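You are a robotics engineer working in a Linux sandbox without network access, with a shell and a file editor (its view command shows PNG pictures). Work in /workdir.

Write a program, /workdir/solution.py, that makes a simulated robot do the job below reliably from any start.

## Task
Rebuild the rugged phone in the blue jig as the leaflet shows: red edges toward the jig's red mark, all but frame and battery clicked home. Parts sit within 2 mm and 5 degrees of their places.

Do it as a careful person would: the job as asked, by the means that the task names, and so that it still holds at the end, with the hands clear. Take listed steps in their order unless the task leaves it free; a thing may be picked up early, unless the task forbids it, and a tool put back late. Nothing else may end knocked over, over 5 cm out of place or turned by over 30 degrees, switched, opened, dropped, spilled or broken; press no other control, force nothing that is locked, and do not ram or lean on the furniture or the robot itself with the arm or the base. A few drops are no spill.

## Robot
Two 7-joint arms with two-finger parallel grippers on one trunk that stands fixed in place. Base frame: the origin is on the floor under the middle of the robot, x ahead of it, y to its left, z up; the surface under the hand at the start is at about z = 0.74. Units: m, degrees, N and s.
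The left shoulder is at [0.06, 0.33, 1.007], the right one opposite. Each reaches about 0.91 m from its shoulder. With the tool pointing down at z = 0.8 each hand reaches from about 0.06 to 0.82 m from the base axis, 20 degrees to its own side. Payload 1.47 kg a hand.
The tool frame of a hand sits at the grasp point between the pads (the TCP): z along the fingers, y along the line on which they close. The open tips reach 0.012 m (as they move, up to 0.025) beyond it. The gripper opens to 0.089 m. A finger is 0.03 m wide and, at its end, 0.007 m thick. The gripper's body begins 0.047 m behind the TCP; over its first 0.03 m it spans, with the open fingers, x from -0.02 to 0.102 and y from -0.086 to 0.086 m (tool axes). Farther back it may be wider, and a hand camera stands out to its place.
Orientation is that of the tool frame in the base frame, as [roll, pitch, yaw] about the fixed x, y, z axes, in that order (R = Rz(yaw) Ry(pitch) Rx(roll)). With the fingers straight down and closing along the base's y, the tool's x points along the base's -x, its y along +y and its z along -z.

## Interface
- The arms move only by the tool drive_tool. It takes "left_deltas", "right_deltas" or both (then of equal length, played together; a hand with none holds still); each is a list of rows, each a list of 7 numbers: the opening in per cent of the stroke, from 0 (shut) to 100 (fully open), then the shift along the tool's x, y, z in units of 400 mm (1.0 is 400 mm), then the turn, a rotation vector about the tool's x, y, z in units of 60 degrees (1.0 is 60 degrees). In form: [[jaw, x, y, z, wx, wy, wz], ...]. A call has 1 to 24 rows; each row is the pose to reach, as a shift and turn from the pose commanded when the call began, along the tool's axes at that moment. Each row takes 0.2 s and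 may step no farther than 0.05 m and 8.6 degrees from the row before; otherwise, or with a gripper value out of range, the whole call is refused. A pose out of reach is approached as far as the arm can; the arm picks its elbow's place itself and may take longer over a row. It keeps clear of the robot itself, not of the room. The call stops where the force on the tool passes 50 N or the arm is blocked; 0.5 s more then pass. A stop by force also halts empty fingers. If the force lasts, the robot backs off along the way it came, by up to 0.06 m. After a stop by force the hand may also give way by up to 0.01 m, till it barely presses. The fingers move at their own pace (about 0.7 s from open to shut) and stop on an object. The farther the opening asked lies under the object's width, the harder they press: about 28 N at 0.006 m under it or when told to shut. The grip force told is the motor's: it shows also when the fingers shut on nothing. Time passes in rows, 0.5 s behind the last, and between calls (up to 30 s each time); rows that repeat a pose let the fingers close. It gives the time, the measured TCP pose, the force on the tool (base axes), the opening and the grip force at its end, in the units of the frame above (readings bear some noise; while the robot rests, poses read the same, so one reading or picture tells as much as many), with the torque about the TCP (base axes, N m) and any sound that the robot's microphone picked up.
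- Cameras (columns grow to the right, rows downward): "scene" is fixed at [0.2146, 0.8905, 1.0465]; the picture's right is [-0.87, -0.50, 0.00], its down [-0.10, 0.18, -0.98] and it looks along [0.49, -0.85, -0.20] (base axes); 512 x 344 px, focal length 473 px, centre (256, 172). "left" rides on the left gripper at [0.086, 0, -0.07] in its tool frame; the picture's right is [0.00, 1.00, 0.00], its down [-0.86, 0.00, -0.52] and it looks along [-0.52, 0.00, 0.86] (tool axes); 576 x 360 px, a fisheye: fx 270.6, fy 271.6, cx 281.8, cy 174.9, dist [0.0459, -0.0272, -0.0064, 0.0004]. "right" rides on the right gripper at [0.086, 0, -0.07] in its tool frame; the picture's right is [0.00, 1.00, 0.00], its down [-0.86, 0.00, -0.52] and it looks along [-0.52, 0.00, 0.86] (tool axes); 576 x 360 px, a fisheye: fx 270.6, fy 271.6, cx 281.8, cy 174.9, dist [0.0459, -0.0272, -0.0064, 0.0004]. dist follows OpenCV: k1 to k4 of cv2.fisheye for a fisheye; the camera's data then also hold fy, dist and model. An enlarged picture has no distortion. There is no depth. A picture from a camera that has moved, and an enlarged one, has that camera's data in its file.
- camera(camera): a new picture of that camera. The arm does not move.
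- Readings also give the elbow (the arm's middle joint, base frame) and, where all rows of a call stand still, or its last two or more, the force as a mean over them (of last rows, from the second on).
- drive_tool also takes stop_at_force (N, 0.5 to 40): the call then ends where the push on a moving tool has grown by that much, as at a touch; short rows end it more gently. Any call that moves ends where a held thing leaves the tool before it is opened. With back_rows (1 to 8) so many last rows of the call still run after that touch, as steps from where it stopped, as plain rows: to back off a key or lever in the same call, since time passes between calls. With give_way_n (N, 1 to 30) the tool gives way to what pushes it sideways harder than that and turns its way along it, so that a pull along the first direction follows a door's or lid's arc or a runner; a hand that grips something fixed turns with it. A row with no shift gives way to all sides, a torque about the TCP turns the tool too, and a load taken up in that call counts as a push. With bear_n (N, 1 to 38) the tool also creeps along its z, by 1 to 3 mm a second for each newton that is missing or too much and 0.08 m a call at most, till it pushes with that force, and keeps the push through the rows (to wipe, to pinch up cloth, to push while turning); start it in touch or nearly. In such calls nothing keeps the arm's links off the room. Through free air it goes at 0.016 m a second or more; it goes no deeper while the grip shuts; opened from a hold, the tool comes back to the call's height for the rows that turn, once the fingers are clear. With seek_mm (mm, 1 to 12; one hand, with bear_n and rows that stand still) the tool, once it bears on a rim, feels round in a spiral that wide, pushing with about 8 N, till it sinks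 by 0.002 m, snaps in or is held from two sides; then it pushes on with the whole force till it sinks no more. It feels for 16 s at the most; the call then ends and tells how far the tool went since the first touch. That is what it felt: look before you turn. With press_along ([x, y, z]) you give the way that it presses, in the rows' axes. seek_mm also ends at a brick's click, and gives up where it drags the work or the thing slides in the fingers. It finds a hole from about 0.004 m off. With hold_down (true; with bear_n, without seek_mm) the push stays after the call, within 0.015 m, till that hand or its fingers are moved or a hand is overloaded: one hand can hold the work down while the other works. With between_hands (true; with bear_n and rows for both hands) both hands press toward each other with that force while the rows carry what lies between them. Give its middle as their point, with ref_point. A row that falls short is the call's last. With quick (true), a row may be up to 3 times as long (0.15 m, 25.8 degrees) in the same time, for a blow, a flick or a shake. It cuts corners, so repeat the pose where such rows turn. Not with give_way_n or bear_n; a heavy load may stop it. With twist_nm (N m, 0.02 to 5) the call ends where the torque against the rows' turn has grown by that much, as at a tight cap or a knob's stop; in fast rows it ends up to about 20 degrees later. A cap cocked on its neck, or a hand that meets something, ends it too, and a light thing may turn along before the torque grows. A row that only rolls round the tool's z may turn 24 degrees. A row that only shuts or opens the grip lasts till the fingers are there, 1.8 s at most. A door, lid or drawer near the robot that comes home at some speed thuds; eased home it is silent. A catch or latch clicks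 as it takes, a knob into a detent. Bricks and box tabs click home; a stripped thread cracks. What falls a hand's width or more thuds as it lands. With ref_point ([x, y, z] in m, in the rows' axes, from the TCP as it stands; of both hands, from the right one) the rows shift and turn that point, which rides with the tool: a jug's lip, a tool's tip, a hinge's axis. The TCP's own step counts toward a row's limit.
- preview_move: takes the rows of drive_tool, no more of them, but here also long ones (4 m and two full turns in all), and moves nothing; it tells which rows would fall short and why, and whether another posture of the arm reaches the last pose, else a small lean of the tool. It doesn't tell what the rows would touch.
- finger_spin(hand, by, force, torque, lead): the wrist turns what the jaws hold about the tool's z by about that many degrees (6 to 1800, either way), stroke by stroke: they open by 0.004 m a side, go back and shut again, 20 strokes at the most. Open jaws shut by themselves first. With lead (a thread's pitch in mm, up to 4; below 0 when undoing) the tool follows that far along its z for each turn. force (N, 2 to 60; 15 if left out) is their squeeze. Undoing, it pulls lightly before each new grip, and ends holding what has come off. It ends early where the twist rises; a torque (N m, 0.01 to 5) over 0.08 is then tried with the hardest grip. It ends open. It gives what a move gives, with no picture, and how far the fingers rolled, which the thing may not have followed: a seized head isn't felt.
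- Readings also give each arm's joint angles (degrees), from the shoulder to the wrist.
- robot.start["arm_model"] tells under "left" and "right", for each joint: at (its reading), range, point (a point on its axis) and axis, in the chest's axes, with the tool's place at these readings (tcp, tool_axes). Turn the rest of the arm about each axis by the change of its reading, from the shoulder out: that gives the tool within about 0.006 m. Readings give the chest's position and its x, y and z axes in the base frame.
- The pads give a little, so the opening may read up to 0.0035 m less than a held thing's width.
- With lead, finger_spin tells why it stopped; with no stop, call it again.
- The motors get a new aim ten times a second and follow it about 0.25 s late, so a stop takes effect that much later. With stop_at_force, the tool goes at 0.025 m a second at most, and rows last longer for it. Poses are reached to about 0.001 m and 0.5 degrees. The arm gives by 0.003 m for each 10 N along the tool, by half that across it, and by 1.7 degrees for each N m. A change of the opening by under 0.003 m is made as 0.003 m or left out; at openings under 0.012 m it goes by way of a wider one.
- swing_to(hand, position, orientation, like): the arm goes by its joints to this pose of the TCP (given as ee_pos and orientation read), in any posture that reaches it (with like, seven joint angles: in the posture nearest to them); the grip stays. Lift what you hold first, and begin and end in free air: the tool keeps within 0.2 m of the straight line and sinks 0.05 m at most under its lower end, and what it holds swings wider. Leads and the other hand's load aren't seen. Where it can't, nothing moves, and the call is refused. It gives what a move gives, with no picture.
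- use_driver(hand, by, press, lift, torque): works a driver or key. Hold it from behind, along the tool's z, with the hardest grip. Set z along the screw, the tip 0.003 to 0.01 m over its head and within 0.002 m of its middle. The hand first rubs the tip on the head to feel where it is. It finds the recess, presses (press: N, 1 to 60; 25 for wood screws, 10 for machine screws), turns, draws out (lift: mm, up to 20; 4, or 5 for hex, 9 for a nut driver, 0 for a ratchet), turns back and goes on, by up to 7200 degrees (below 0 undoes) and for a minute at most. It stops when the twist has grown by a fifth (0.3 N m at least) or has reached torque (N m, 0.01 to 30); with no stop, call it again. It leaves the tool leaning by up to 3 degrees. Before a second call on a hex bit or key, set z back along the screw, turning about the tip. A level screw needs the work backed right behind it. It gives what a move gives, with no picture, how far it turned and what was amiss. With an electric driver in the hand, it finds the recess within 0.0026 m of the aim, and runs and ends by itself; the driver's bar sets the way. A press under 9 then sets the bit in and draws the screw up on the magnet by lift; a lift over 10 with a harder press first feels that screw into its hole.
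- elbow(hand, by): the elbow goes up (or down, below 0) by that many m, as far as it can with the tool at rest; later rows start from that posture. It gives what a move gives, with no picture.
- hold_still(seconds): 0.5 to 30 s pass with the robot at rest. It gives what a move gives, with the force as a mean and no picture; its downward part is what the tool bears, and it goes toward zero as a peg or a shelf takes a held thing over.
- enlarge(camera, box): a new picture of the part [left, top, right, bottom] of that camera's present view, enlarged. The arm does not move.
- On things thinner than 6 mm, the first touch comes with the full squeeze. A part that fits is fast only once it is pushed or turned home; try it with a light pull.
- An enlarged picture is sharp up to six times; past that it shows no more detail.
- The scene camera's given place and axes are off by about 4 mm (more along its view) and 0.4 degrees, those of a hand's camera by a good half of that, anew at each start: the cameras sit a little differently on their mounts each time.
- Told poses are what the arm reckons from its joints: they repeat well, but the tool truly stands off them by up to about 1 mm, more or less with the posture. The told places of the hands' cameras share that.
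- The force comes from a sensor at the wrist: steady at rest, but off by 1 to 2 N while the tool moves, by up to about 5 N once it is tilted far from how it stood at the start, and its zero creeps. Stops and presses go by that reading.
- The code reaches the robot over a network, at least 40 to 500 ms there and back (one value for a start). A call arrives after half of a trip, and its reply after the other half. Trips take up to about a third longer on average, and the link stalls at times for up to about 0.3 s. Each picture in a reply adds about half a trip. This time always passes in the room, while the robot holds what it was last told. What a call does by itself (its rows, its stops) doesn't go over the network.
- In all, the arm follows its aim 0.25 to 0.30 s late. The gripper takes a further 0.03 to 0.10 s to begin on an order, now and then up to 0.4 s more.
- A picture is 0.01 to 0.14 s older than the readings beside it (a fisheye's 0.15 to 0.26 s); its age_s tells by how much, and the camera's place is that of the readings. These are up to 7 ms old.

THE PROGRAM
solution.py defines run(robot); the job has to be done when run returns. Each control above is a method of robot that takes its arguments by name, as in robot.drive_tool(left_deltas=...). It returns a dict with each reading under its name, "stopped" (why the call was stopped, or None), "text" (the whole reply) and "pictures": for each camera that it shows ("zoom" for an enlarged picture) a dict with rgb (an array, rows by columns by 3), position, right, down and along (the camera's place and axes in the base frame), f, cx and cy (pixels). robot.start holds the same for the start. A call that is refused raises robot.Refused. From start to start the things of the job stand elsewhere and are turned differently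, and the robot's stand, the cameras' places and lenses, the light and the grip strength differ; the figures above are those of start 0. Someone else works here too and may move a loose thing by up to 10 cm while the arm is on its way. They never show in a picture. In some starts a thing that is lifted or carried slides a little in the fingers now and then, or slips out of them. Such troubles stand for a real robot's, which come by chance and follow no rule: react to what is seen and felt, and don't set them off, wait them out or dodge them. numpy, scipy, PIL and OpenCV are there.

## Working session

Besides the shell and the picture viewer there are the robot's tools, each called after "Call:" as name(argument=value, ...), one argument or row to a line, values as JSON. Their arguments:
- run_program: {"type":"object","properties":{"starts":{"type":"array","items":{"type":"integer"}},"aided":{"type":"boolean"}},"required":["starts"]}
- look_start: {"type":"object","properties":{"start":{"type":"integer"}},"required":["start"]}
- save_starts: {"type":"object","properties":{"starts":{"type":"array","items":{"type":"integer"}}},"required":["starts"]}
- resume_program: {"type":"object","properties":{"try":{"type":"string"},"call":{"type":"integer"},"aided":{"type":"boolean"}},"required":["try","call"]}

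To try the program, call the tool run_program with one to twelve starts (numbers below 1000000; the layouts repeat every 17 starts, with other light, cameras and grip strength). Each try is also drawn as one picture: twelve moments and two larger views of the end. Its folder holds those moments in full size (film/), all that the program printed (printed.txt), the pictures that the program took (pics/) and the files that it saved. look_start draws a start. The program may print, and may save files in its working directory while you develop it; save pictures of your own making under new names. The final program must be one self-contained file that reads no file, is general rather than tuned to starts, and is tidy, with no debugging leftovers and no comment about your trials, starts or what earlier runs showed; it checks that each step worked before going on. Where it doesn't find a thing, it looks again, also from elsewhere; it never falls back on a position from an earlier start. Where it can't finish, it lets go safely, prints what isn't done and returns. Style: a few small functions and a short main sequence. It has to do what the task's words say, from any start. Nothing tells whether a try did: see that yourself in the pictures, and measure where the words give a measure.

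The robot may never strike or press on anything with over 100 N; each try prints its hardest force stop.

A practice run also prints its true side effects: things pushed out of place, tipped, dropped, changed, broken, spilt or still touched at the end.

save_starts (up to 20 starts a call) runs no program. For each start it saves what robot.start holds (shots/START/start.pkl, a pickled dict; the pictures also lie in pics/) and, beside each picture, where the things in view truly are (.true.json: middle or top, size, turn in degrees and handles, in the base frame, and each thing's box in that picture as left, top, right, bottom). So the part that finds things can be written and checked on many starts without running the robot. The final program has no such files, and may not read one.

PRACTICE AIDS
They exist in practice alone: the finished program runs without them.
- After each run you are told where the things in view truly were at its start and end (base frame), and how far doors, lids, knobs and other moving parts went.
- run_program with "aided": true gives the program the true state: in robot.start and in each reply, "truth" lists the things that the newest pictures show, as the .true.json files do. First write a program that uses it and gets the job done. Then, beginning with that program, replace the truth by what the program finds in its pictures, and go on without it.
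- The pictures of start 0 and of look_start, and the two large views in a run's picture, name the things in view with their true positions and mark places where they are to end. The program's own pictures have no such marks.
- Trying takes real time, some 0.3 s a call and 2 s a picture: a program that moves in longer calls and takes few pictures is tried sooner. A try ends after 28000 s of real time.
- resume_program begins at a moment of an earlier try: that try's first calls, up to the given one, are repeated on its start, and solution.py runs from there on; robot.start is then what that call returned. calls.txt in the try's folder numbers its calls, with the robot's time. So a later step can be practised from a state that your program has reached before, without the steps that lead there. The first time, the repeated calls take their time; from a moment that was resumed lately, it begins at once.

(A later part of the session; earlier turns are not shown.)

View /tmp/a.png

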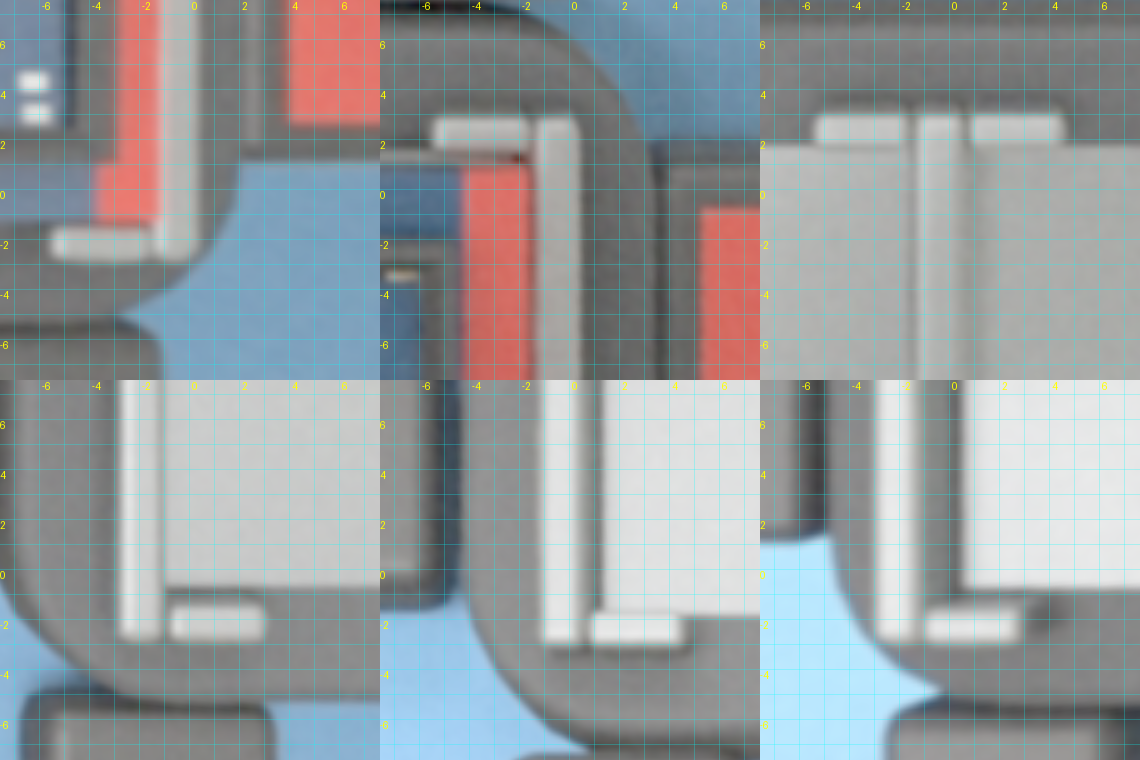

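View /tmp/b.png

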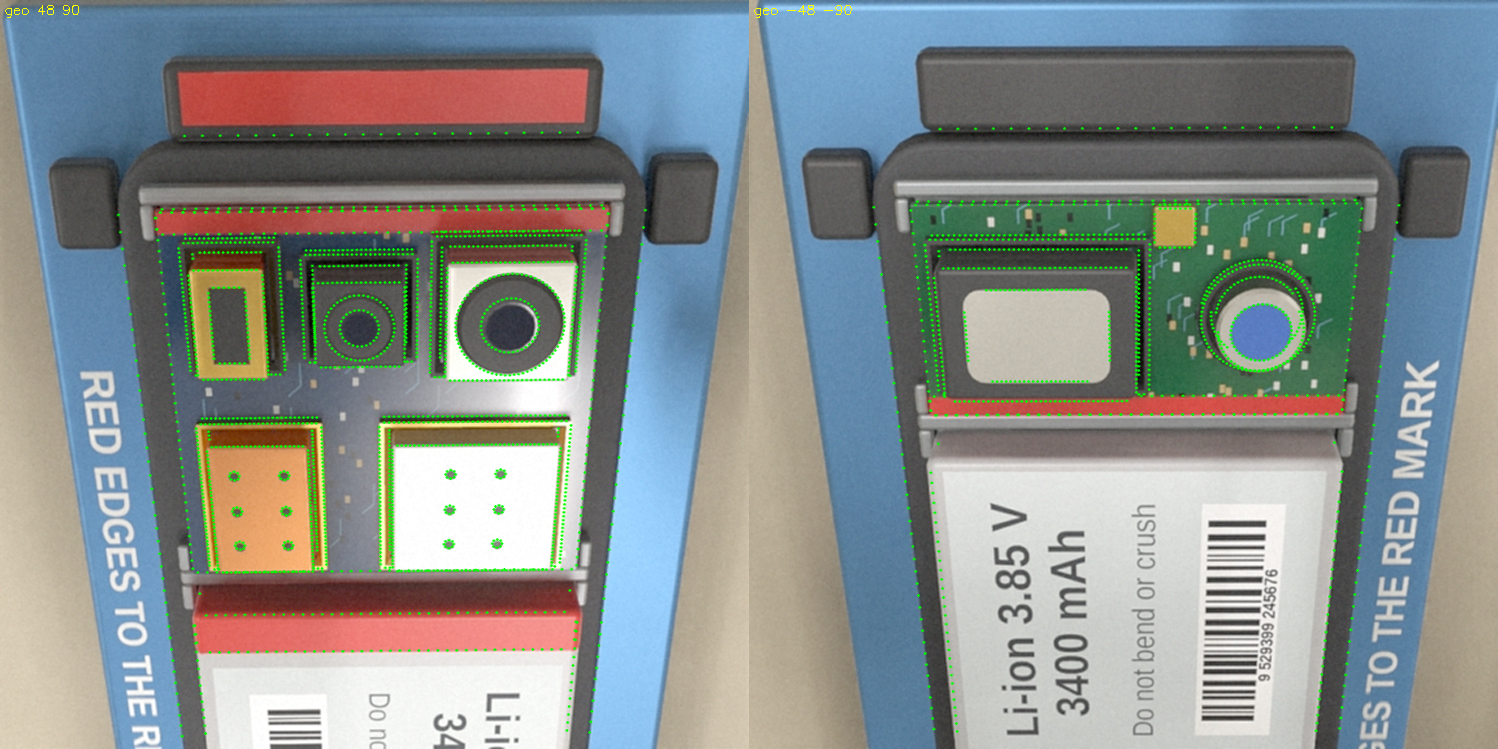

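```bash
cd /workdir; ls; ls dev dev/src runs; cat dev/mk.sh; cat dev/src/a_geom.py dev/src/b_shapes.py
```

```text
dev
pics
runs
shots
solution.py
start0
dev:
D13.pkl
D13c.pkl
ba.py
base.py
base2.py
c1.py
c2.py
c3.py
c4.py
c5.py
e1.py
e2.py
e3.py
e4.py
e5.py
lib.py
m1.py
m2.py
m3.py
m4.py
meas.py
mk.sh
mont.py
refine.py
sl.py
src
t_cal.py
t_geo.py
t_survey.py
t_util.py
tk.py

dev/src:
a_geom.py
b_shapes.py
c_view.py
d_hand.py

runs:
002_start1
003_start0
004_start8
005_start0
006_start0
007_start13
008_start13
009_start13
010_start13
011_start13
012_start13
013_start13
014_start12
015_start13
016_start13
017_start13
018_start13
#!/bin/bash
cd /workdir/dev; (for f in src/*.py; do cat $f; done; [ -n "$1" ] && for f in "$@"; do cat $f; done) > ../solution.py; python -m pyflakes ../solution.py 2>/dev/null | head; python -c "import ast;ast.parse(open('/workdir/solution.py').read())"
"""Rebuilds the rugged phone with the left hand. Lengths are in mm, angles in degrees.

Every part has a model of its edges. The model is searched for in the hand camera's pictures, the part is
gripped, lined up with its seat while it is in the hand, set down, and pressed until it is heard to snap.
A thing's own axes: x toward its red edge, z up from its underside.
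The hand's axes: x toward its camera, y along the closing line, z up along the fingers.
"""
from dataclasses import dataclass

import cv2
import numpy as np
from scipy.spatial.transform import Rotation

inv = np.linalg.inv
UP = np.array([0.0, 0.0, 1.0])
TABLE = 740.0


class Trouble(Exception):
    """A step did not work out."""


# ---------------------------------------------------------------- geometry

def pose(place=(0, 0, 0), yaw=0.0, lean=0.0, roll=0.0):
    """A 4x4 pose; a positive lean raises the x axis."""
    m = np.eye(4)
    m[:3, :3] = Rotation.from_euler("ZYX", [yaw, -lean, roll], degrees=True).as_matrix()
    m[:3, 3] = place
    return m


def angles(m):
    """Yaw, lean and roll of a pose."""
    return Rotation.from_matrix(m[:3, :3]).as_euler("ZYX", degrees=True) * [1, -1, 1]


def apply(m, points):
    return np.asarray(points) @ m[:3, :3].T + m[:3, 3]


def shifted(m, by):
    return pose(by) @ m


def wrap(angle, period=360.0):
    return (angle + period / 2) % period - period / 2


# ---------------------------------------------------------------- models of the parts

@dataclass
class Shape:
    """Edge samples (place, outward normal, and whether only seen from that side) and solid boxes."""
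    edges: np.ndarray
    boxes: np.ndarray

    def __add__(self, other):
        return Shape(np.vstack([self.edges, other.edges]), np.vstack([self.boxes, other.boxes]))

    def at(self, place):
        return Shape(self.edges + np.r_[place, 0, 0, 0, 0], self.boxes + np.asarray(place))


NOTHING = Shape(np.zeros((0, 7)), np.zeros((0, 2, 3)))


def mark(x, y, length, width, z, corner=0.0, facing=0):
    """A flat outline; a circle if the corner radius is half the length."""
    step = np.clip(max(length, width) / 40, 0.5, 2.0)
    if 2 * corner >= length == width:
        turn = np.linspace(0, 2 * np.pi, max(8, int(np.pi * length / step)), endpoint=False)
        normals = np.c_[np.cos(turn), np.sin(turn)]
        points = normals * length / 2
    else:
        points, normals = [], []
        for normal, out, side in (((1, 0), length, width), ((0, 1), width, length)):
            reach = max(0.0, side / 2 - corner - 0.6)
            for along in np.linspace(-reach, reach, int(2 * reach / step) + 1):
                for sign in (1, -1):
                    normals.append(sign * np.array(normal))
                    points.append(normals[-1] * out / 2 + along * np.array(normal[::-1]))
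    zero = np.zeros(len(points))
    return Shape(np.c_[np.add(points, (x, y)), zero + z, normals, zero, zero + facing], NOTHING.boxes)


def solid(x, y, length, width, low, high):
    box = [[x - length / 2, y - width / 2, low], [x + length / 2, y + width / 2, high]]
    return Shape(NOTHING.edges, np.array([box], float))


def block(x, y, length, width, low, high, corner=0.0, bevel=0.0):
    """A block or a cylinder: its top edge (of a bevelled one only the outline) and the foot that faces the camera."""
    inset = 0.6 * corner + bevel + 0.2
    return (mark(x, y, length - bevel, width - bevel, high - bevel / 2, corner, facing=-1 if bevel else 0)
            + mark(x, y, length - bevel, width - bevel, low + bevel / 2, corner, facing=1)
            + solid(x, y, length - inset, width - inset, low, high - bevel - 0.1))


def socket(x, y, length, width, z, is_round=False):
    """The low rim that takes a part of this size."""
    corner = length if is_round else 0
    shape = (mark(x, y, length + 3.05, width + 3.05, z + 1.5, corner)
             + mark(x, y, length + 3.05, width + 3.05, z, corner, facing=1)
             + mark(x, y, length + 0.6, width + 0.6, z, corner, facing=-1))
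    for sign in () if is_round else (1, -1):
        shape += solid(x + sign * (length / 2 + 0.9), y, 1.0, width + 2.8, z, z + 1.3)
        shape += solid(x, y + sign * (width / 2 + 0.9), length + 2.8, 1.0, z, z + 1.3)
    return shape


def disc(x, y, diameter, z):
    return mark(x, y, diameter, diameter, z, diameter)


def several(shapes):
    return sum(shapes, NOTHING)


def shield(width):
    return block(0, 0, 18, width, 0, 4) + several(disc(x, y, 1.2, 4) for x in (-5, 0, 5) for y in (-3, 3))


JIG = (block(0, 0, 176.4, 83.7, -12.7, 0, 1, 0.6) + mark(79.5, 0, 5.8, 44.2, 4.8)
       + several(block(x, 0, 9.2, 48.2, 0, 4.5, 1, 0.6) for x in (-79.3, 79.3))
       + several(block(x, y, 10.4, 7.8, 0, 4.1, 1, 0.6) for x in (-67.3, 67.3) for y in (-34.3, 34.3)))
FRAME = (block(0, 0, 148.6, 60.6, -0.2, 5.1, 7, 0.6) + mark(0, 0, 137.5, 50.2, 5.5) + mark(66, 0, 8, 44, 5.5)
         + mark(15, 1, 70, 8, 5.5) + several(solid(x, 0, 2.6, 54, 5, 8.2) for x in (-69.4, -40.5, 18.5, 69.4)))
LOGIC = (block(0, 0, 48, 50, 2, 3.2) + mark(22.75, 0, 2.5, 50, 3.2) + mark(-12, -11, 10, 14, 3.2) + mark(-12, 15, 10, 6, 3.2)
         + socket(13, -14, 14, 14, 3.2) + socket(13, 2.6, 10, 10, 3.2) + socket(13, 17, 13, 8, 3.2)
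         + socket(-12, -11, 18, 20, 3.2) + socket(-12, 15, 18, 12, 3.2))
CHARGER = (block(0, 0, 26, 50, 2, 3.2) + mark(11.75, 0, 2.5, 50, 3.2) + block(-10.7, 4.3, 4.4, 4.5, 3.2, 4.6)
           + socket(0, -11, 16, 22, 3.2) + socket(0, 14, 10, 10, 3.2, True))
BATTERY = block(0, 0, 56, 50, 0, 9, 1, 0.6) + mark(25, 0, 6, 49, 9, 1)
SHELL = (block(0, 0, 148, 60, 0, 13.2, 7) + mark(71.3, 0, 4.2, 44, 13.2) + disc(57, 2.6, 7.7, 13.2) + disc(57, -14, 11.7, 13.2)
         + several(mark(6 * i - 23.3, 0, 2.6, 40, 13.2) for i in range(6))
         + several(mark(-46, y, 14, 11, 13.2) for y in (-7.5, 7.5))
         + socket(-46, 0, 24, 34, 13.2) + socket(57, -6, 20, 36, 13.2) + socket(26, 0, 13, 13, 13.2, True))
WIDE_CAMERA = block(0, 0, 10, 10, 0, 5.2) + disc(0, 0, 7.7, 6) + disc(0, 0, 4.3, 6)
MAIN_CAMERA = block(0, 0, 14, 14, 0, 5.2) + disc(0, 0, 12, 6) + disc(0, 0, 6.4, 6)
EARPIECE = block(0, 0, 13, 8, 0, 5.6) + mark(0, 0, 9, 4, 5.6)
SPEAKER = block(0, 0, 16, 22, 0, 6, 0.5) + mark(0, 0, 11, 16, 6, 2)
MOTOR = block(0, 0, 10, 10, 0, 5, 5, 0.4) + disc(0, 0, 6.8, 5)
LENS_COVER = block(0, 0, 20, 36, 0, 4, 2) + several(disc(0, y, d, 4) for y in (-8.3, 8.3) for d in (10, 12.4))
SENSOR = block(0, 0, 13, 13, 0, 4.5, 6.5, 0.4) + disc(0, 0, 6.4, 4.5)
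HATCH = block(0, 0, 24, 34, 0, 4, 2) + several(mark(x, 0, 1.6, 24, 4) for x in (-6, 0, 6))
```

```bash
cd /workdir; cat dev/src/c_view.py dev/src/d_hand.py
```

```text
# ---------------------------------------------------------------- seeing

def tip_length(opening):
    """How far the fingertips reach beyond the grasp point."""
    return np.interp(opening, [0, 9.6, 17.7, 30.7, 45, 57.7, 70.7, 88.7], [24.1, 25, 25.2, 24.9, 23.6, 21.8, 18.4, 12.1])


def hand_boxes(opening):
    """The gripper as boxes in its own axes."""
    tip = -tip_length(opening)
    shape = solid(0, 0, 80, 172, 44, 80)
    for sign in (1, -1):
        for thickness, above_tip in ((7.5, -0.5), (15, 9), (45, 30)):
            shape += solid(0, sign * (opening / 2 + 0.3 + thickness / 2), 33, thickness, tip + above_tip, 47)
    return shape.boxes


def hidden(eye, points, boxes):
    """Which points have a box between them and the eye."""
    ray = eye - points + 1e-9
    out = np.zeros(len(points), bool)
    for low, high in boxes:
        a, b = (low - points) / ray, (high - points) / ray
        out |= np.minimum(a, b).max(1).clip(0) < np.maximum(a, b).min(1).clip(None, 1)
    return out


class View:
    """An enlarged picture with the poses of its camera and of the hand."""

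    def __init__(self, picture, hand, opening, mount):
        self.rgb = picture["rgb"]
        self.image = cv2.GaussianBlur(np.sqrt(self.rgb.astype(np.float32) * 255), (0, 0), 0.8)
        self.focal, self.centre = picture["f"], np.array([picture["cx"], picture["cy"]]) - 0.5
        self.hand, self.opening = hand, opening
        camera = pose(np.array(picture["position"]) * 1000)
        camera[:3, :3] = np.transpose([picture["right"], picture["down"], picture["along"]])
        self.camera = camera @ mount

    def pixels(self, points, nudge=np.eye(4)):
        seen = apply(inv(self.camera @ nudge), points)
        return self.centre + self.focal * seen[..., :2] / np.maximum(seen[..., 2:], 1)

    def sample(self, pixels):
        pixels = pixels.astype(np.float32)
        return cv2.remap(self.image, pixels[..., 0], pixels[..., 1], cv2.INTER_LINEAR, borderMode=cv2.BORDER_REPLICATE)

    def margin(self, pixels):
        """How many pixels lie between these and the picture's border."""
        return np.minimum(pixels, np.array(self.rgb.shape[1::-1]) - 1 - pixels).min(-1)

    def visible(self, shape, at, others=()):
        """Which edge samples of a shape at this pose are in sight; others are (shape, pose) pairs in the way."""
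        eye, points = self.camera[:3, 3], apply(at, shape.edges[:, :3])
        toward = ((apply(inv(at), eye) - shape.edges[:, :3]) * shape.edges[:, 3:6]).sum(1)
        good = (toward - 15) * shape.edges[:, 6] >= 0
        good &= self.margin(self.pixels(points)) > 8
        for boxes, m in [(hand_boxes(self.opening), self.hand), (shape.boxes, at)] + [(s.boxes, m) for s, m in others]:
            good[good] = ~hidden(apply(inv(m), eye), apply(inv(m), points[good]), boxes)
        return good


def edge_field(views, middle, half, resolution):
    """Edge directions (as doubled angles, strength 0 to 1) on a level square around the middle."""
    line = np.arange(-half, half + 1) * resolution
    ground = np.dstack([*np.meshgrid(line, line), np.zeros((len(line),) * 2)]) + middle
    field, best = np.zeros((len(line), len(line), 2), np.float32), np.full(ground.shape[:2], 3.0)
    for view in views:
        pixels = view.pixels(ground)
        margin, image = view.margin(pixels), view.sample(pixels)
        dx, dy = (cv2.Sobel(image, cv2.CV_32F, *d, scale=0.125) for d in ((1, 0), (0, 1)))
        tensor = np.dstack([(dx * dx - dy * dy).sum(2), 2 * (dx * dy).sum(2)])
        power = (dx * dx + dy * dy).sum(2)
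        local = cv2.GaussianBlur(power, (0, 0), 1.5)
        field[margin > best] = (tensor / (0.6 * power + 0.6 * local + 12)[..., None])[margin > best]
        best = np.maximum(best, margin)
    return cv2.GaussianBlur(field, (0, 0), 0.7)


def search(views, shape, guess, reach, turns, resolution, others=(), keep=1):
    """The best (score, pose) matches of a shape within reach of a guess and at these turns from it."""
    eye = np.mean([view.camera[:3, 3] for view in views], axis=0)
    middle = guess[:3, 3] + UP * np.median(shape.edges[:, 2])
    size = int((np.linalg.norm(shape.edges[:, :2], axis=1).max() + np.ptp(shape.edges[:, 2])) / resolution) + 4
    span = int(reach / resolution)
    field = edge_field(views, middle, span + size, resolution)
    best, best_turn = np.full((2 * span + 1,) * 2, -1.0), np.zeros((2 * span + 1,) * 2)
    for turn in turns:
        at = guess @ pose(yaw=turn)
        edges = shape.edges[views[0].visible(shape, at, others) if len(views) == 1 else shape.edges[:, 6] <= 0]
        rays = apply(at, edges[:, :3]) - eye
        cells = np.rint((eye + rays * (middle[2] - eye[2]) / rays[:, 2:] - middle) / resolution).astype(int)
        cells = cells.clip(-size, size) + size
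        double = 2 * (np.arctan2(edges[:, 4], edges[:, 3]) + np.radians(angles(at)[0]))
        template = np.zeros((2 * size + 1, 2 * size + 1, 2), np.float32)
        np.add.at(template, (cells[:, 1], cells[:, 0]), np.c_[np.cos(double), np.sin(double)])
        score = cv2.matchTemplate(field, template, cv2.TM_CCORR) / max(len(edges), 30)
        best_turn[score > best] = turn
        best = np.maximum(best, score)
    found = []
    for _ in range(keep):
        row, column = np.unravel_index(best.argmax(), best.shape)
        offset = np.array([column - span, row - span, 0]) * resolution
        found.append((best[row, column], shifted(guess, offset) @ pose(yaw=best_turn[row, column])))
        cv2.circle(best, (int(column), int(row)), size // 2, -1.0, -1)
    return found


def nearest_edges(view, start, ahead, reach):
    """The picture's edges across these short lines, within reach (pixels): places, normals and weights."""
    along = (ahead - start) / np.linalg.norm(ahead - start, axis=1, keepdims=True)
    normal = along[:, ::-1] * [1, -1]
    across = np.arange(-reach - 1, reach + 1.1, 0.5)
    grid = (start[:, None, None] + normal[:, None, None] * across[:, None, None]
            + along[:, None, None] * np.arange(-2, 3)[:, None])
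    profile = view.sample(grid.reshape(len(start), -1, 2)).reshape(len(start), len(across), 5, 3).mean(2)
    slope = np.linalg.norm(profile[:, 2:] - profile[:, :-2], axis=2)
    before, here, after, across = slope[:, :-2], slope[:, 1:-1], slope[:, 2:], across[2:-2]
    merit = here * (here >= before) * (here > after) * np.exp(-(across / reach) ** 2)
    pick = np.arange(len(start)), merit.argmax(1)
    bend = np.minimum(before[pick] - 2 * here[pick] + after[pick], -1e-6)
    offset = across[pick[1]] + np.clip(0.25 * (before[pick] - after[pick]) / bend, -0.5, 0.5)
    return start + normal * offset[:, None], normal, np.clip(here[pick] / 6 - 0.3, 0, 1) * (merit[pick] > 0)


def nudge(values):
    return pose(values[:3], *values[3:])


def fit(views, shape, guess, doubt, others=(), reaches=(6, 4, 3, 2, 2)):
    """Lays a shape on the pictures' edges.

    doubt tells how far x, y, z, yaw, lean and roll may lie from the guess; six more free the camera's mount.
    Returns the pose, the share of the samples that lie on an edge, and the correction of the mount.
    """
    seen = [(view, shape.edges[view.visible(shape, guess, others)]) for view in views]
    seen = [(view, edges) for view, edges in seen if len(edges) > 8]
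    if not seen:
        return guess, 0.0, np.eye(4)
    values, free = np.zeros(12), len(doubt)

    def project(values, slide=0.0):
        at, mount = guess @ nudge(values[:6]), nudge(values[6:])
        return [view.pixels(apply(at, edges[:, :3] + slide * np.cross(UP, edges[:, 3:6])), mount) for view, edges in seen]

    for reach in reaches:
        lines = zip(seen, project(values), project(values, 0.1))
        place, normal, weight = map(np.concatenate, zip(*(nearest_edges(v, a, b, reach) for (v, _), a, b in lines)))
        now = np.vstack(project(values))
        slopes = np.transpose([((np.vstack(project(values + 0.01 * axis)) - now) * normal).sum(1) * 100
                               for axis in np.eye(12)[:free]])
        miss, change, prior = ((place - now) * normal).sum(1), np.zeros(free), 4 / np.square(doubt)
        for _ in range(4):
            trust = weight / (1 + ((miss - slopes @ change) / (reach / 3)) ** 2)
            change = np.linalg.solve(slopes.T * trust @ slopes + np.diag(prior), slopes.T * trust @ miss - prior * values[:free])
        values[:free] += change
    share = np.mean((weight > 0.3) & (abs(miss - slopes @ change) < 1.2))
    return guess @ nudge(values[:6]), share, nudge(values[6:])


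# ---------------------------------------------------------------- moving

FLIP = np.diag([1.0, -1, -1, 1])
LENS = np.array([86.0, 0, 70])
LENS_AXES = np.array([[0, -1, 0], [-0.857, 0, 0.515], [-0.515, 0, -0.857]])


class Hand:
    """One arm, moved by absolute poses, and its camera."""

    def __init__(self, robot, side):
        self.robot, self.side, self.heard, self.mount = robot, side, [], np.eye(4)
        self.fisheye = robot.camera(camera=side)["pictures"][side]
        self.read(robot.start)
        self.aim, self.jaw = self.pose, self.opening
        self.heading = wrap(angles(self.pose)[0] - 20) + 20

    def read(self, reply):
        self.reply = reply
        tool = pose(np.array(reply[self.side + "_ee_pos"]) * 1000)
        tool[:3, :3] = Rotation.from_euler("xyz", reply[self.side + "_orientation"], degrees=True).as_matrix()
        self.pose, self.opening = tool @ FLIP, reply[self.side + "_grip_width"] * 1000
        self.heard += [line for line in reply.get("text", "").splitlines() if line.startswith("heard")]

    def move(self, goal=None, jaw=None, step=40.0, rest=0, **options):
        """Goes straight to a pose, in rows of this step. False if it was stopped or fell short."""
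        goal = self.aim if goal is None else goal
        self.jaw = self.jaw if jaw is None else jaw
        start = np.r_[self.aim[:3, 3], self.heading, angles(self.aim)[1]]
        way = np.r_[goal[:3, 3], wrap(angles(goal)[0] - 20) + 20, angles(goal)[1]] - start
        count = int(max(1, np.linalg.norm(way[:3]) / step + 0.99, np.linalg.norm(way[3:]) / 7.5 + 0.99))
        stations = [start + way * min(1, (i + 1) / count) for i in range(count + rest)]
        for first in range(0, len(stations), 20):
            batch = stations[first:first + 20]
            rows = [self.row(pose(s[:3], *s[3:])) for s in batch]
            self.read(self.robot.drive_tool(**{self.side + "_deltas": rows}, **options))
            done, end = not self.reply["stopped"] and "out of reach" not in self.reply["text"], batch[-1]
            if not done:
                share = (self.pose[:3, 3] - start[:3]) @ way[:3] / max(way[:3] @ way[:3], 1e-6)
                end = start + way * share
            self.aim, self.heading = pose(end[:3], *end[3:]), end[3]
            if not done:
                return False
        return True

    def row(self, goal):
        delta = inv(self.aim @ FLIP) @ goal @ FLIP
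        turn = Rotation.from_matrix(delta[:3, :3]).as_rotvec(degrees=True)
        return [float(v) for v in (np.clip(self.jaw / 0.89, 0, 100), *(delta[:3, 3] / 400), *(turn / 60))]

    def look(self, place, radius):
        """An enlarged picture of what lies within this radius of a place."""
        x, y, z = ray = LENS_AXES @ (apply(inv(self.pose), place) - LENS)
        eye = self.fisheye
        scale = eye["f"] * np.arctan2(np.hypot(x, y), z) / max(np.hypot(x, y), 1e-6)
        size = np.array(eye["rgb"].shape[1::-1])
        half = np.clip(eye["f"] * np.arctan2(radius, np.linalg.norm(ray)), 45, size[1] / 2)
        middle = np.clip([eye["cx"] + scale * x, eye["cy"] + scale * y], half, size - half)
        box = [int(v) for v in (*(middle - half), *(middle + half))]
        picture = self.robot.enlarge(camera=self.side, box=box)["pictures"]["zoom"]
        return View(picture, self.pose, self.opening, self.mount)
```

```bash
cd /workdir; cat dev/lib.py dev/t_util.py dev/t_survey.py; cat dev/base2.py; cat dev/e5.py
```

```text
import glob,pickle
exec(''.join(open(f).read() for f in sorted(glob.glob('/workdir/dev/src/*.py'))))
from tk import mont,gam,grid
np.set_printoptions(suppress=True,precision=2,linewidth=200)
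def mkview(d,mount=np.eye(4)):
    if 'camera' in d:
        c=d['camera']; p=dict(rgb=d['rgb'],f=d['f'],cx=d['centre'][0]+.5,cy=d['centre'][1]+.5,position=c[:3,3]/1000,right=c[:3,0],down=c[:3,1],along=c[:3,2]); v=View(p,d['hand'],d['opening'],mount)
    else:
        H=np.eye(4)
        if 'tcp' in d: H[:3,:3]=d['R']; H[:3,3]=d['tcp']; H=H@FLIP
        else:
            A=np.array([d['right'],d['down'],d['along']]); H[:3,:3]=A.T@LENS_AXES; H[:3,3]=np.array(d['position'])*1000-H[:3,:3]@LENS
        v=View(d,H,d.get('w',88.7),mount)
    v.tag=d.get('tag'); return v
def loadlog(run,mount=np.eye(4)): return [mkview(d,mount) for d in pickle.load(open(glob.glob('/workdir/runs/%03d_*/log.pkl'%run)[0],'rb'))]
def six(m): return np.r_[m[:3,3],angles(m)]
def draw(v,items,scale=1.0,others=()):
    im=cv2.resize(gam(v.rgb),None,fx=scale,fy=scale,interpolation=cv2.INTER_CUBIC if scale>1 else cv2.INTER_AREA)
    for k,(s,m) in enumerate(items):
        e=s.edges[v.visible(s,m,[o for o in list(items)+list(others) if o[0] is not s])]
        for q in (v.pixels(apply(m,e[:,:3]))+.5)*scale-.5: cv2.circle(im,tuple(int(a*16) for a in q),12,[(0,255,0),(255,0,255),(0,255,255)][k%3],-1,cv2.LINE_AA,4)
    cv2.putText(im,str(v.tag),(4,14),0,0.45,(255,255,0),1)
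    return im
import pickle
np.set_printoptions(suppress=True,precision=2,linewidth=200)
LOG=[]
def six(m): return np.r_[m[:3,3],angles(m)]
def shot(h,P,r,tag):
    v=h.look(P,r); LOG.append(dict(rgb=v.rgb,f=v.focal,centre=v.centre,hand=v.hand,opening=v.opening,camera=v.camera@inv(h.mount),tag=tag,joints=h.reply['left_joint angles']))
    pickle.dump(LOG,open('log.pkl','wb')); return v
import pickle
def run(robot):
    Hand(robot,'right').move(pose((300,-300,1060),180))
    h=Hand(robot,'left'); V=[]
    h.move(pose((450,300,1000),0,31))
    def shot(P,r,tag):
        v=h.look(P,r); V.append(dict(rgb=v.rgb,f=v.focal,centre=v.centre,hand=v.hand,opening=v.opening,camera=v.camera,tag=tag,joints=h.reply['left_joint angles']))
    for x,xs,ys in ((420,(430,),(510,350,190,30)),(620,(600,770),(30,190,350,510))):
        for y in ys:
            ok=h.move(pose((x,y,990),0,31),rest=3)
            if not ok: print('short',x,y,h.reply['text'][-300:])
            for X in xs: shot((X,y,755),105,'tile')
    h.move(pose((620,250,990),0,31),rest=3); shot((720,250,755),400,'wide')
    pickle.dump((V,robot.start['truth'],robot.camera(camera='left').get('truth')),open('survey.pkl','wb'))
    print(h.reply['left_joint angles'])
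import numpy as np, cv2, json, pickle
from scipy.spatial.transform import Rotation as Rot
from PIL import Image
np.set_printoptions(suppress=True,precision=2,linewidth=200)
def Rz(a): return Rot.from_euler('z',a,degrees=True).as_matrix()
DOWN=np.diag([-1.,1,-1])
def down(yaw=0,pitch=0):
    return Rot.from_euler('y',-pitch,degrees=True).as_matrix()@Rz(yaw)@DOWN
TIPW=[0,9.6,17.7,30.7,45,57.7,70.7,88.7]; TIPZ=[24.1,25.0,25.2,24.9,23.6,21.8,18.4,12.1]
def tip(w): return np.interp(w,TIPW,TIPZ)
class Arm:
    def __init__(s,robot,hand):
        s.r=robot;s.h=hand;s.last=robot.start
        s.p,s.R=s.meas(); s.w=min(89,robot.start[hand+'_grip_width']*1000)
        x=-s.R[:,0]; s.yaw=np.degrees(np.arctan2(x[1],x[0])); s.yaw-=360*(s.yaw>20); s.tilt=0
    def meas(s):
        return np.array(s.last[s.h+'_ee_pos'])*1000,Rot.from_euler('xyz',s.last[s.h+'_orientation'],degrees=True).as_matrix()
    def at(s,p,*a,**kw):
        tag=kw.pop('tag',None); s.go(p,*a,hold=2,**kw)
        e=np.array(p)-s.meas()[0]; s.p=s.p-e*(abs(e)>0.4)*0.8
        return s.go(p,hold=2,tag=tag)
    def go(s,p=None,yaw=None,tilt=None,w=None,step=40,hold=0,tag=None,**kw):
        p=s.p if p is None else np.array(p,float)
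        yaw=s.yaw if yaw is None else yaw; tilt=s.tilt if tilt is None else tilt
        w=s.w if w is None else w
        n=int(max(1,np.ceil(np.linalg.norm(p-s.p)/step),np.ceil(np.hypot(yaw-s.yaw,tilt-s.tilt)/7.5)))
        if n+hold>24:
            s.go((p+s.p)/2,(yaw+s.yaw)/2,(tilt+s.tilt)/2,w,step,**kw)
            if s.last['stopped']: return s.last
            return s.go(p,yaw,tilt,w,step,hold,tag,**kw)
        rows=[]
        for i in range(n+hold):
            a=min(1,(i+1)/n)
            d=s.R.T@(p-s.p)*a; r=Rot.from_matrix(s.R.T@down(s.yaw+a*(yaw-s.yaw),s.tilt+a*(tilt-s.tilt))).as_rotvec(degrees=True)
            rows.append([float(x) for x in (w/0.89,*(d/400),*(r/60))])
        s.last=s.r.drive_tool(**{s.h+'_deltas':rows},**kw)
        s.w=w; s.yaw=yaw; s.tilt=tilt
        m,Rm=s.meas()
        if 'out of reach' in s.last['text'] or 'bear_n' in kw: s.p=m; s.R=down(yaw,tilt)
        elif s.last['stopped']:
            e=(p-s.p)/max(1e-9,np.linalg.norm(p-s.p)); s.p=s.p+e*((m-s.p)@e); s.R=down(yaw,tilt)
        else: s.p=p; s.R=down(yaw,tilt)
        if tag or s.last['stopped']:
            l=s.last; known=('clock','left_','right_','chest','left joints','right joints')
            print(tag,'p',m,'err',m-p,Rot.from_matrix(Rm@down(yaw,tilt).T).as_rotvec(degrees=True),'F',l[s.h+'_force'],'T',l[s.h+'_wrist_torque'],'w',l[s.h+'_grip_width'],l[s.h+'_grasp_force'],'t',l['clock'],'|',' / '.join(t for t in l['text'].split('\n') if t.strip() and not t.startswith(known))[:60])
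        return s.last
def save(pic,name): Image.fromarray(pic['rgb']).save(name)
CAM=np.array([86,0,-70.])
def fish_px(pic,P):
    d=np.array(P)-pic['position']; x,y,z=d@pic['right'],d@pic['down'],d@pic['along']
    r=np.hypot(x,y); t=np.arctan2(r,z); k=[0.0459,-0.0272,-0.0064,0.0004]; td=t*(1+k[0]*t**2+k[1]*t**4+k[2]*t**6+k[3]*t**8)
    return np.array([281.8+270.6*td*x/max(r,1e-9),174.9+271.6*td*y/max(r,1e-9)])
LOG=[]
def zoom_at(robot,arm,P,half=42,tag=''):
    p,R=arm.meas()
    pic=dict(position=p+R@CAM,right=R@[0,1,0],down=R@[-0.857,0,-0.515],along=R@[-0.515,0,0.857])
    u,v=fish_px(pic,P)
    z=robot.enlarge(camera=arm.h,box=[int(max(0,u-half)),int(max(0,v-half)),int(min(576,u+half)),int(min(360,v+half))])['pictures']['zoom']
    z=dict(z); z.update(tag=tag,tcp=p,R=R,w=arm.last[arm.h+'_grip_width']*1000); LOG.append(z); pickle.dump(LOG,open('log.pkl','wb'))
    return z
P13=dict(jig=(524.6,211.1,752,90.17),frame=(635.9,183.4,740,87.04),logic=(441.55,30.83,751,91.4),charge=(526.6,32.7,751,91.4),
 wide=(496.8,344.6,751,97.4),main=(490.3,395.9,751,97.4),ear=(545.8,403.3,751,97.4),ls=(552.6,352,751,97.4),spk=(608.15,359,751,97.4),ss=(601.3,410.4,751,97.4),
 mot=(656.8,417.75,751,97.4),lens=(663.5,366.2,751,97.4),hatch=(719.2,372.85,751,97.4),sens=(712.5,424.7,751,97.4),bat=(616.1,34.5,751,91.3),shell=(731.7,200.5,740,88))
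def J(u,v,z):
    j=P13['jig']; return np.array(j[:3])+Rz(j[3])@[u,v,z]
UP=np.array([0,0,1.])
def press(robot,L,name,top,turn=0,h=50):
    q=top+UP*tip(0)
    L.go([*L.p[:2],max(L.p[2],q[2]+20)]); L.go(q+UP*20,P13['jig'][3]-180+turn,w=0,hold=4); L.at(q+UP*5)
    L.go(q-UP*4,step=1,stop_at_force=2,tag=name+' ptouch %s'%q)
    for f in (6,10,15,20,25,30,35,40):
        r=L.go(L.p-UP*22,step=1,stop_at_force=f,tag='press %d'%f)
        if 'snap' in r['text']: break
    L.go(L.p+UP*20); L.go(w=50,hold=3); zoom_at(robot,L,top,h,name+' pressed')
def move(robot,L,name,W,grip,tgt,turn=0,op=8,off=(0,0)):
    x,y,z,a=P13[name]; yaw=a-180+turn; p=np.array([x,y,z+grip+tip(W)])
    h=50 if W<30 else 90
    L.go([*L.p[:2],830]); L.go([x,y,830],yaw,w=W+op); L.at(p+UP*8); L.go(p,step=4,hold=2,stop_at_force=4,tag=name+' down')
    L.go(w=max(0,W-8),hold=5,tag='shut')
    L.go(p+UP*15,step=5)
    L.go([x,y,830]); q=tgt+UP*(grip+tip(W))+[*off,0]; L.go([*q[:2],830],P13['jig'][3]-180+turn)
    L.at(q+UP*(6 if name!='shell' else 15),tag='hover')
    zoom_at(robot,L,tgt+UP*5,h,name+' hover')
    L.go(q-UP*3,step=1,stop_at_force=3,tag='touch %s'%q)
    L.go(w=W+4,hold=3); L.go(L.p+UP*20,hold=3); r=L.last; zoom_at(robot,L,tgt,h,name+' put')
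    return q
def run(robot):
    L=Arm(robot,'left')
    move(robot,L,'shell',60,6,J(0,0,5.8)); zoom_at(robot,L,J(0,0,0),130,'shell'); press(robot,L,'shell',J(0,0,20),h=130)
    move(robot,L,'lens',36,1.8,J(57,-6,19.5)); press(robot,L,'lens',J(57,-6,23.5),h=70)
    move(robot,L,'sens',13,2.2,J(26,0,19.5)); press(robot,L,'sens',J(26,0,24))
    move(robot,L,'hatch',34,1.8,J(-46,0,19.5)); press(robot,L,'hatch',J(-46,0,23.5),h=70)
    L.go(L.p+UP*100,w=89)
```

View /workdir/start0/pics/000_scene.png

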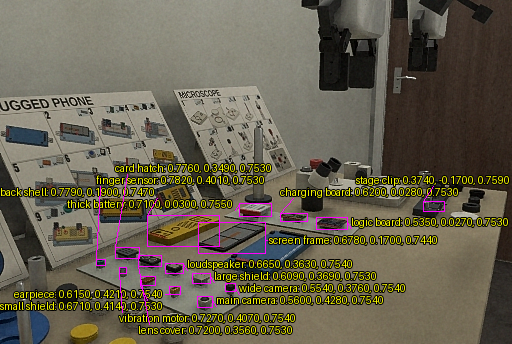

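```bash
cd /workdir; ls shots shots/0 shots/0/pics; cat shots/0/pics/*scene*.true.json | head -c 5000; cat dev/tk.py
```

```text
shots:
0
1
10
11
12
13
14
15
16
2
3
4
5
6
7
8
9

shots/0:
pics
start.pkl

shots/0/pics:
000_left.json
000_left.png
000_left.true.json
000_right.json
000_right.png
000_right.true.json
000_scene.json
000_scene.png
000_scene.true.json
{"time_s": 0.0, "things": [{"name": "screen frame", "centre": [0.678, 0.17, 0.744], "size": [0.148, 0.06, 0.008], "yaw": -92.0, "tilt": 0, "foot_top_z": [0.74, 0.748], "box": [198, 222, 265, 253]}, {"name": "thick battery", "centre": [0.71, 0.03, 0.755], "size": [0.056, 0.05, 0.009], "yaw": -89.0, "tilt": 0, "foot_top_z": [0.751, 0.76], "box": [239, 203, 271, 216]}, {"name": "logic board", "centre": [0.535, 0.027, 0.753], "size": [0.048, 0.05, 0.005], "yaw": -89.0, "tilt": 0, "foot_top_z": [0.751, 0.756], "box": [316, 217, 347, 229]}, {"name": "charging board", "centre": [0.62, 0.028, 0.753], "size": [0.026, 0.05, 0.005], "yaw": -89.0, "tilt": 0, "foot_top_z": [0.751, 0.756], "box": [280, 213, 307, 221]}, {"name": "main camera", "centre": [0.56, 0.428, 0.754], "size": [0.014, 0.014, 0.006], "yaw": -97.0, "tilt": 0, "foot_top_z": [0.751, 0.757], "box": [197, 296, 212, 307]}, {"name": "wide camera", "centre": [0.554, 0.376, 0.754], "size": [0.01, 0.01, 0.006], "yaw": -97.0, "tilt": 0, "foot_top_z": [0.751, 0.757], "box": [225, 283, 235, 291]}, {"name": "earpiece", "centre": [0.615, 0.421, 0.754], "size": [0.013, 0.008, 0.006], "yaw": -97.0, "tilt": 0, "foot_top_z": [0.751, 0.757], "box": [169, 286, 180, 294]}, {"name": "large shield", "centre": [0.609, 0.369, 0.753], "size": [0.018, 0.02, 0.004], "yaw": -97.0, "tilt": 0, "foot_top_z": [0.751, 0.755], "box": [192, 273, 210, 283]}, {"name": "small shield", "centre": [0.671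, 0.414, 0.753], "size": [0.018, 0.012, 0.004], "yaw": -97.0, "tilt": 0, "foot_top_z": [0.751, 0.755], "box": [140, 276, 155, 285]}, {"name": "loudspeaker", "centre": [0.665, 0.363, 0.754], "size": [0.016, 0.022, 0.006], "yaw": -97.0, "tilt": 0, "foot_top_z": [0.751, 0.757], "box": [165, 263, 183, 273]}, {"name": "vibration motor", "centre": [0.727, 0.407, 0.754], "size": [0.01, 0.01, 0.005], "yaw": -97.0, "tilt": 0, "foot_top_z": [0.751, 0.756], "box": [119, 267, 126, 273]}, {"name": "back shell", "centre": [0.779, 0.19, 0.747], "size": [0.148, 0.06, 0.015], "yaw": -95.0, "tilt": 0, "foot_top_z": [0.74, 0.755], "box": [147, 215, 219, 246]}, {"name": "lens cover", "centre": [0.72, 0.356, 0.753], "size": [0.02, 0.036, 0.004], "yaw": -97.0, "tilt": 0, "foot_top_z": [0.751, 0.755], "box": [138, 255, 161, 266]}, {"name": "finger sensor", "centre": [0.782, 0.401, 0.753], "size": [0.013, 0.013, 0.005], "yaw": -97.0, "tilt": 0, "foot_top_z": [0.751, 0.756], "box": [96, 259, 105, 265]}, {"name": "card hatch", "centre": [0.776, 0.349, 0.753], "size": [0.024, 0.034, 0.004], "yaw": -97.0, "tilt": 0, "foot_top_z": [0.751, 0.755], "box": [115, 247, 139, 258]}, {"name": "stage clip", "centre": [0.374, -0.17, 0.759], "size": [0.044, 0.013, 0.022], "yaw": 180.0, "tilt": 0, "foot_top_z": [0.748, 0.77], "box": [423, 201, 444, 211]}]}import numpy as np, cv2, pickle
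from PIL import Image, ImageDraw
from scipy.spatial.transform import Rotation as Rot
def axes(p): return np.array([p['right'],p['down'],p['along']])
def proj(p,P):
    c=(np.asarray(P)-p['position'])@axes(p).T
    return np.stack([p['cx']+p['f']*c[...,0]/c[...,2],p['cy']+p['f']*c[...,1]/c[...,2]],-1)
def rect(p,c,yaw,size,res,off=-0.5):
    # local u to the right, v up
    w,h=int(size[0]/res),int(size[1]/res)
    u,v=np.meshgrid((np.arange(w)-(w-1)/2)*res,-(np.arange(h)-(h-1)/2)*res)
    a=np.radians(yaw)
    P=np.stack([c[0]+u*np.cos(a)-v*np.sin(a),c[1]+u*np.sin(a)+v*np.cos(a),c[2]+0*u],-1)
    q=(proj(p,P)+off).astype(np.float32)
    return cv2.remap(p['rgb'],q[...,0],q[...,1],cv2.INTER_CUBIC)
def mont(ims,cols,name='/tmp/a.png'):
    w=max(i.shape[1] for i in ims);h=max(i.shape[0] for i in ims)
    W=np.zeros((h*((len(ims)+cols-1)//cols),w*cols,3),np.uint8)
    for k,i in enumerate(ims): W[h*(k//cols):h*(k//cols)+i.shape[0],w*(k%cols):w*(k%cols)+i.shape[1]]=i
    Image.fromarray(W).save(name)
def grid(im,res,step=5,lab=10):
    im=Image.fromarray(im); d=ImageDraw.Draw(im,'RGBA'); w,h=im.size; k=0.001/res
    for i in range(-200,201,step):
        x=(w-1)/2+i*k; y=(h-1)/2-i*k
        if 0<=x<w: d.line([(x,0),(x,h)],fill=(0,255,255,70)); 
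        if 0<=y<h: d.line([(0,y),(w,y)],fill=(0,255,255,70))
        if i%lab==0: d.text((x+2,0),str(i),fill=(255,255,0)); d.text((0,y),str(i),fill=(255,255,0))
    return np.array(im)
def gam(im,g=0.7): return (255*(im/255.)**g).astype(np.uint8)
def merge(ims):
    o=ims[0].copy()
    for i in ims[1:]:
        m=o.max(2)<3; m=cv2.dilate(m.astype(np.uint8),np.ones((15,15)))>0; m&=i.max(2)>0; o[m]=i[m]
    return o
```

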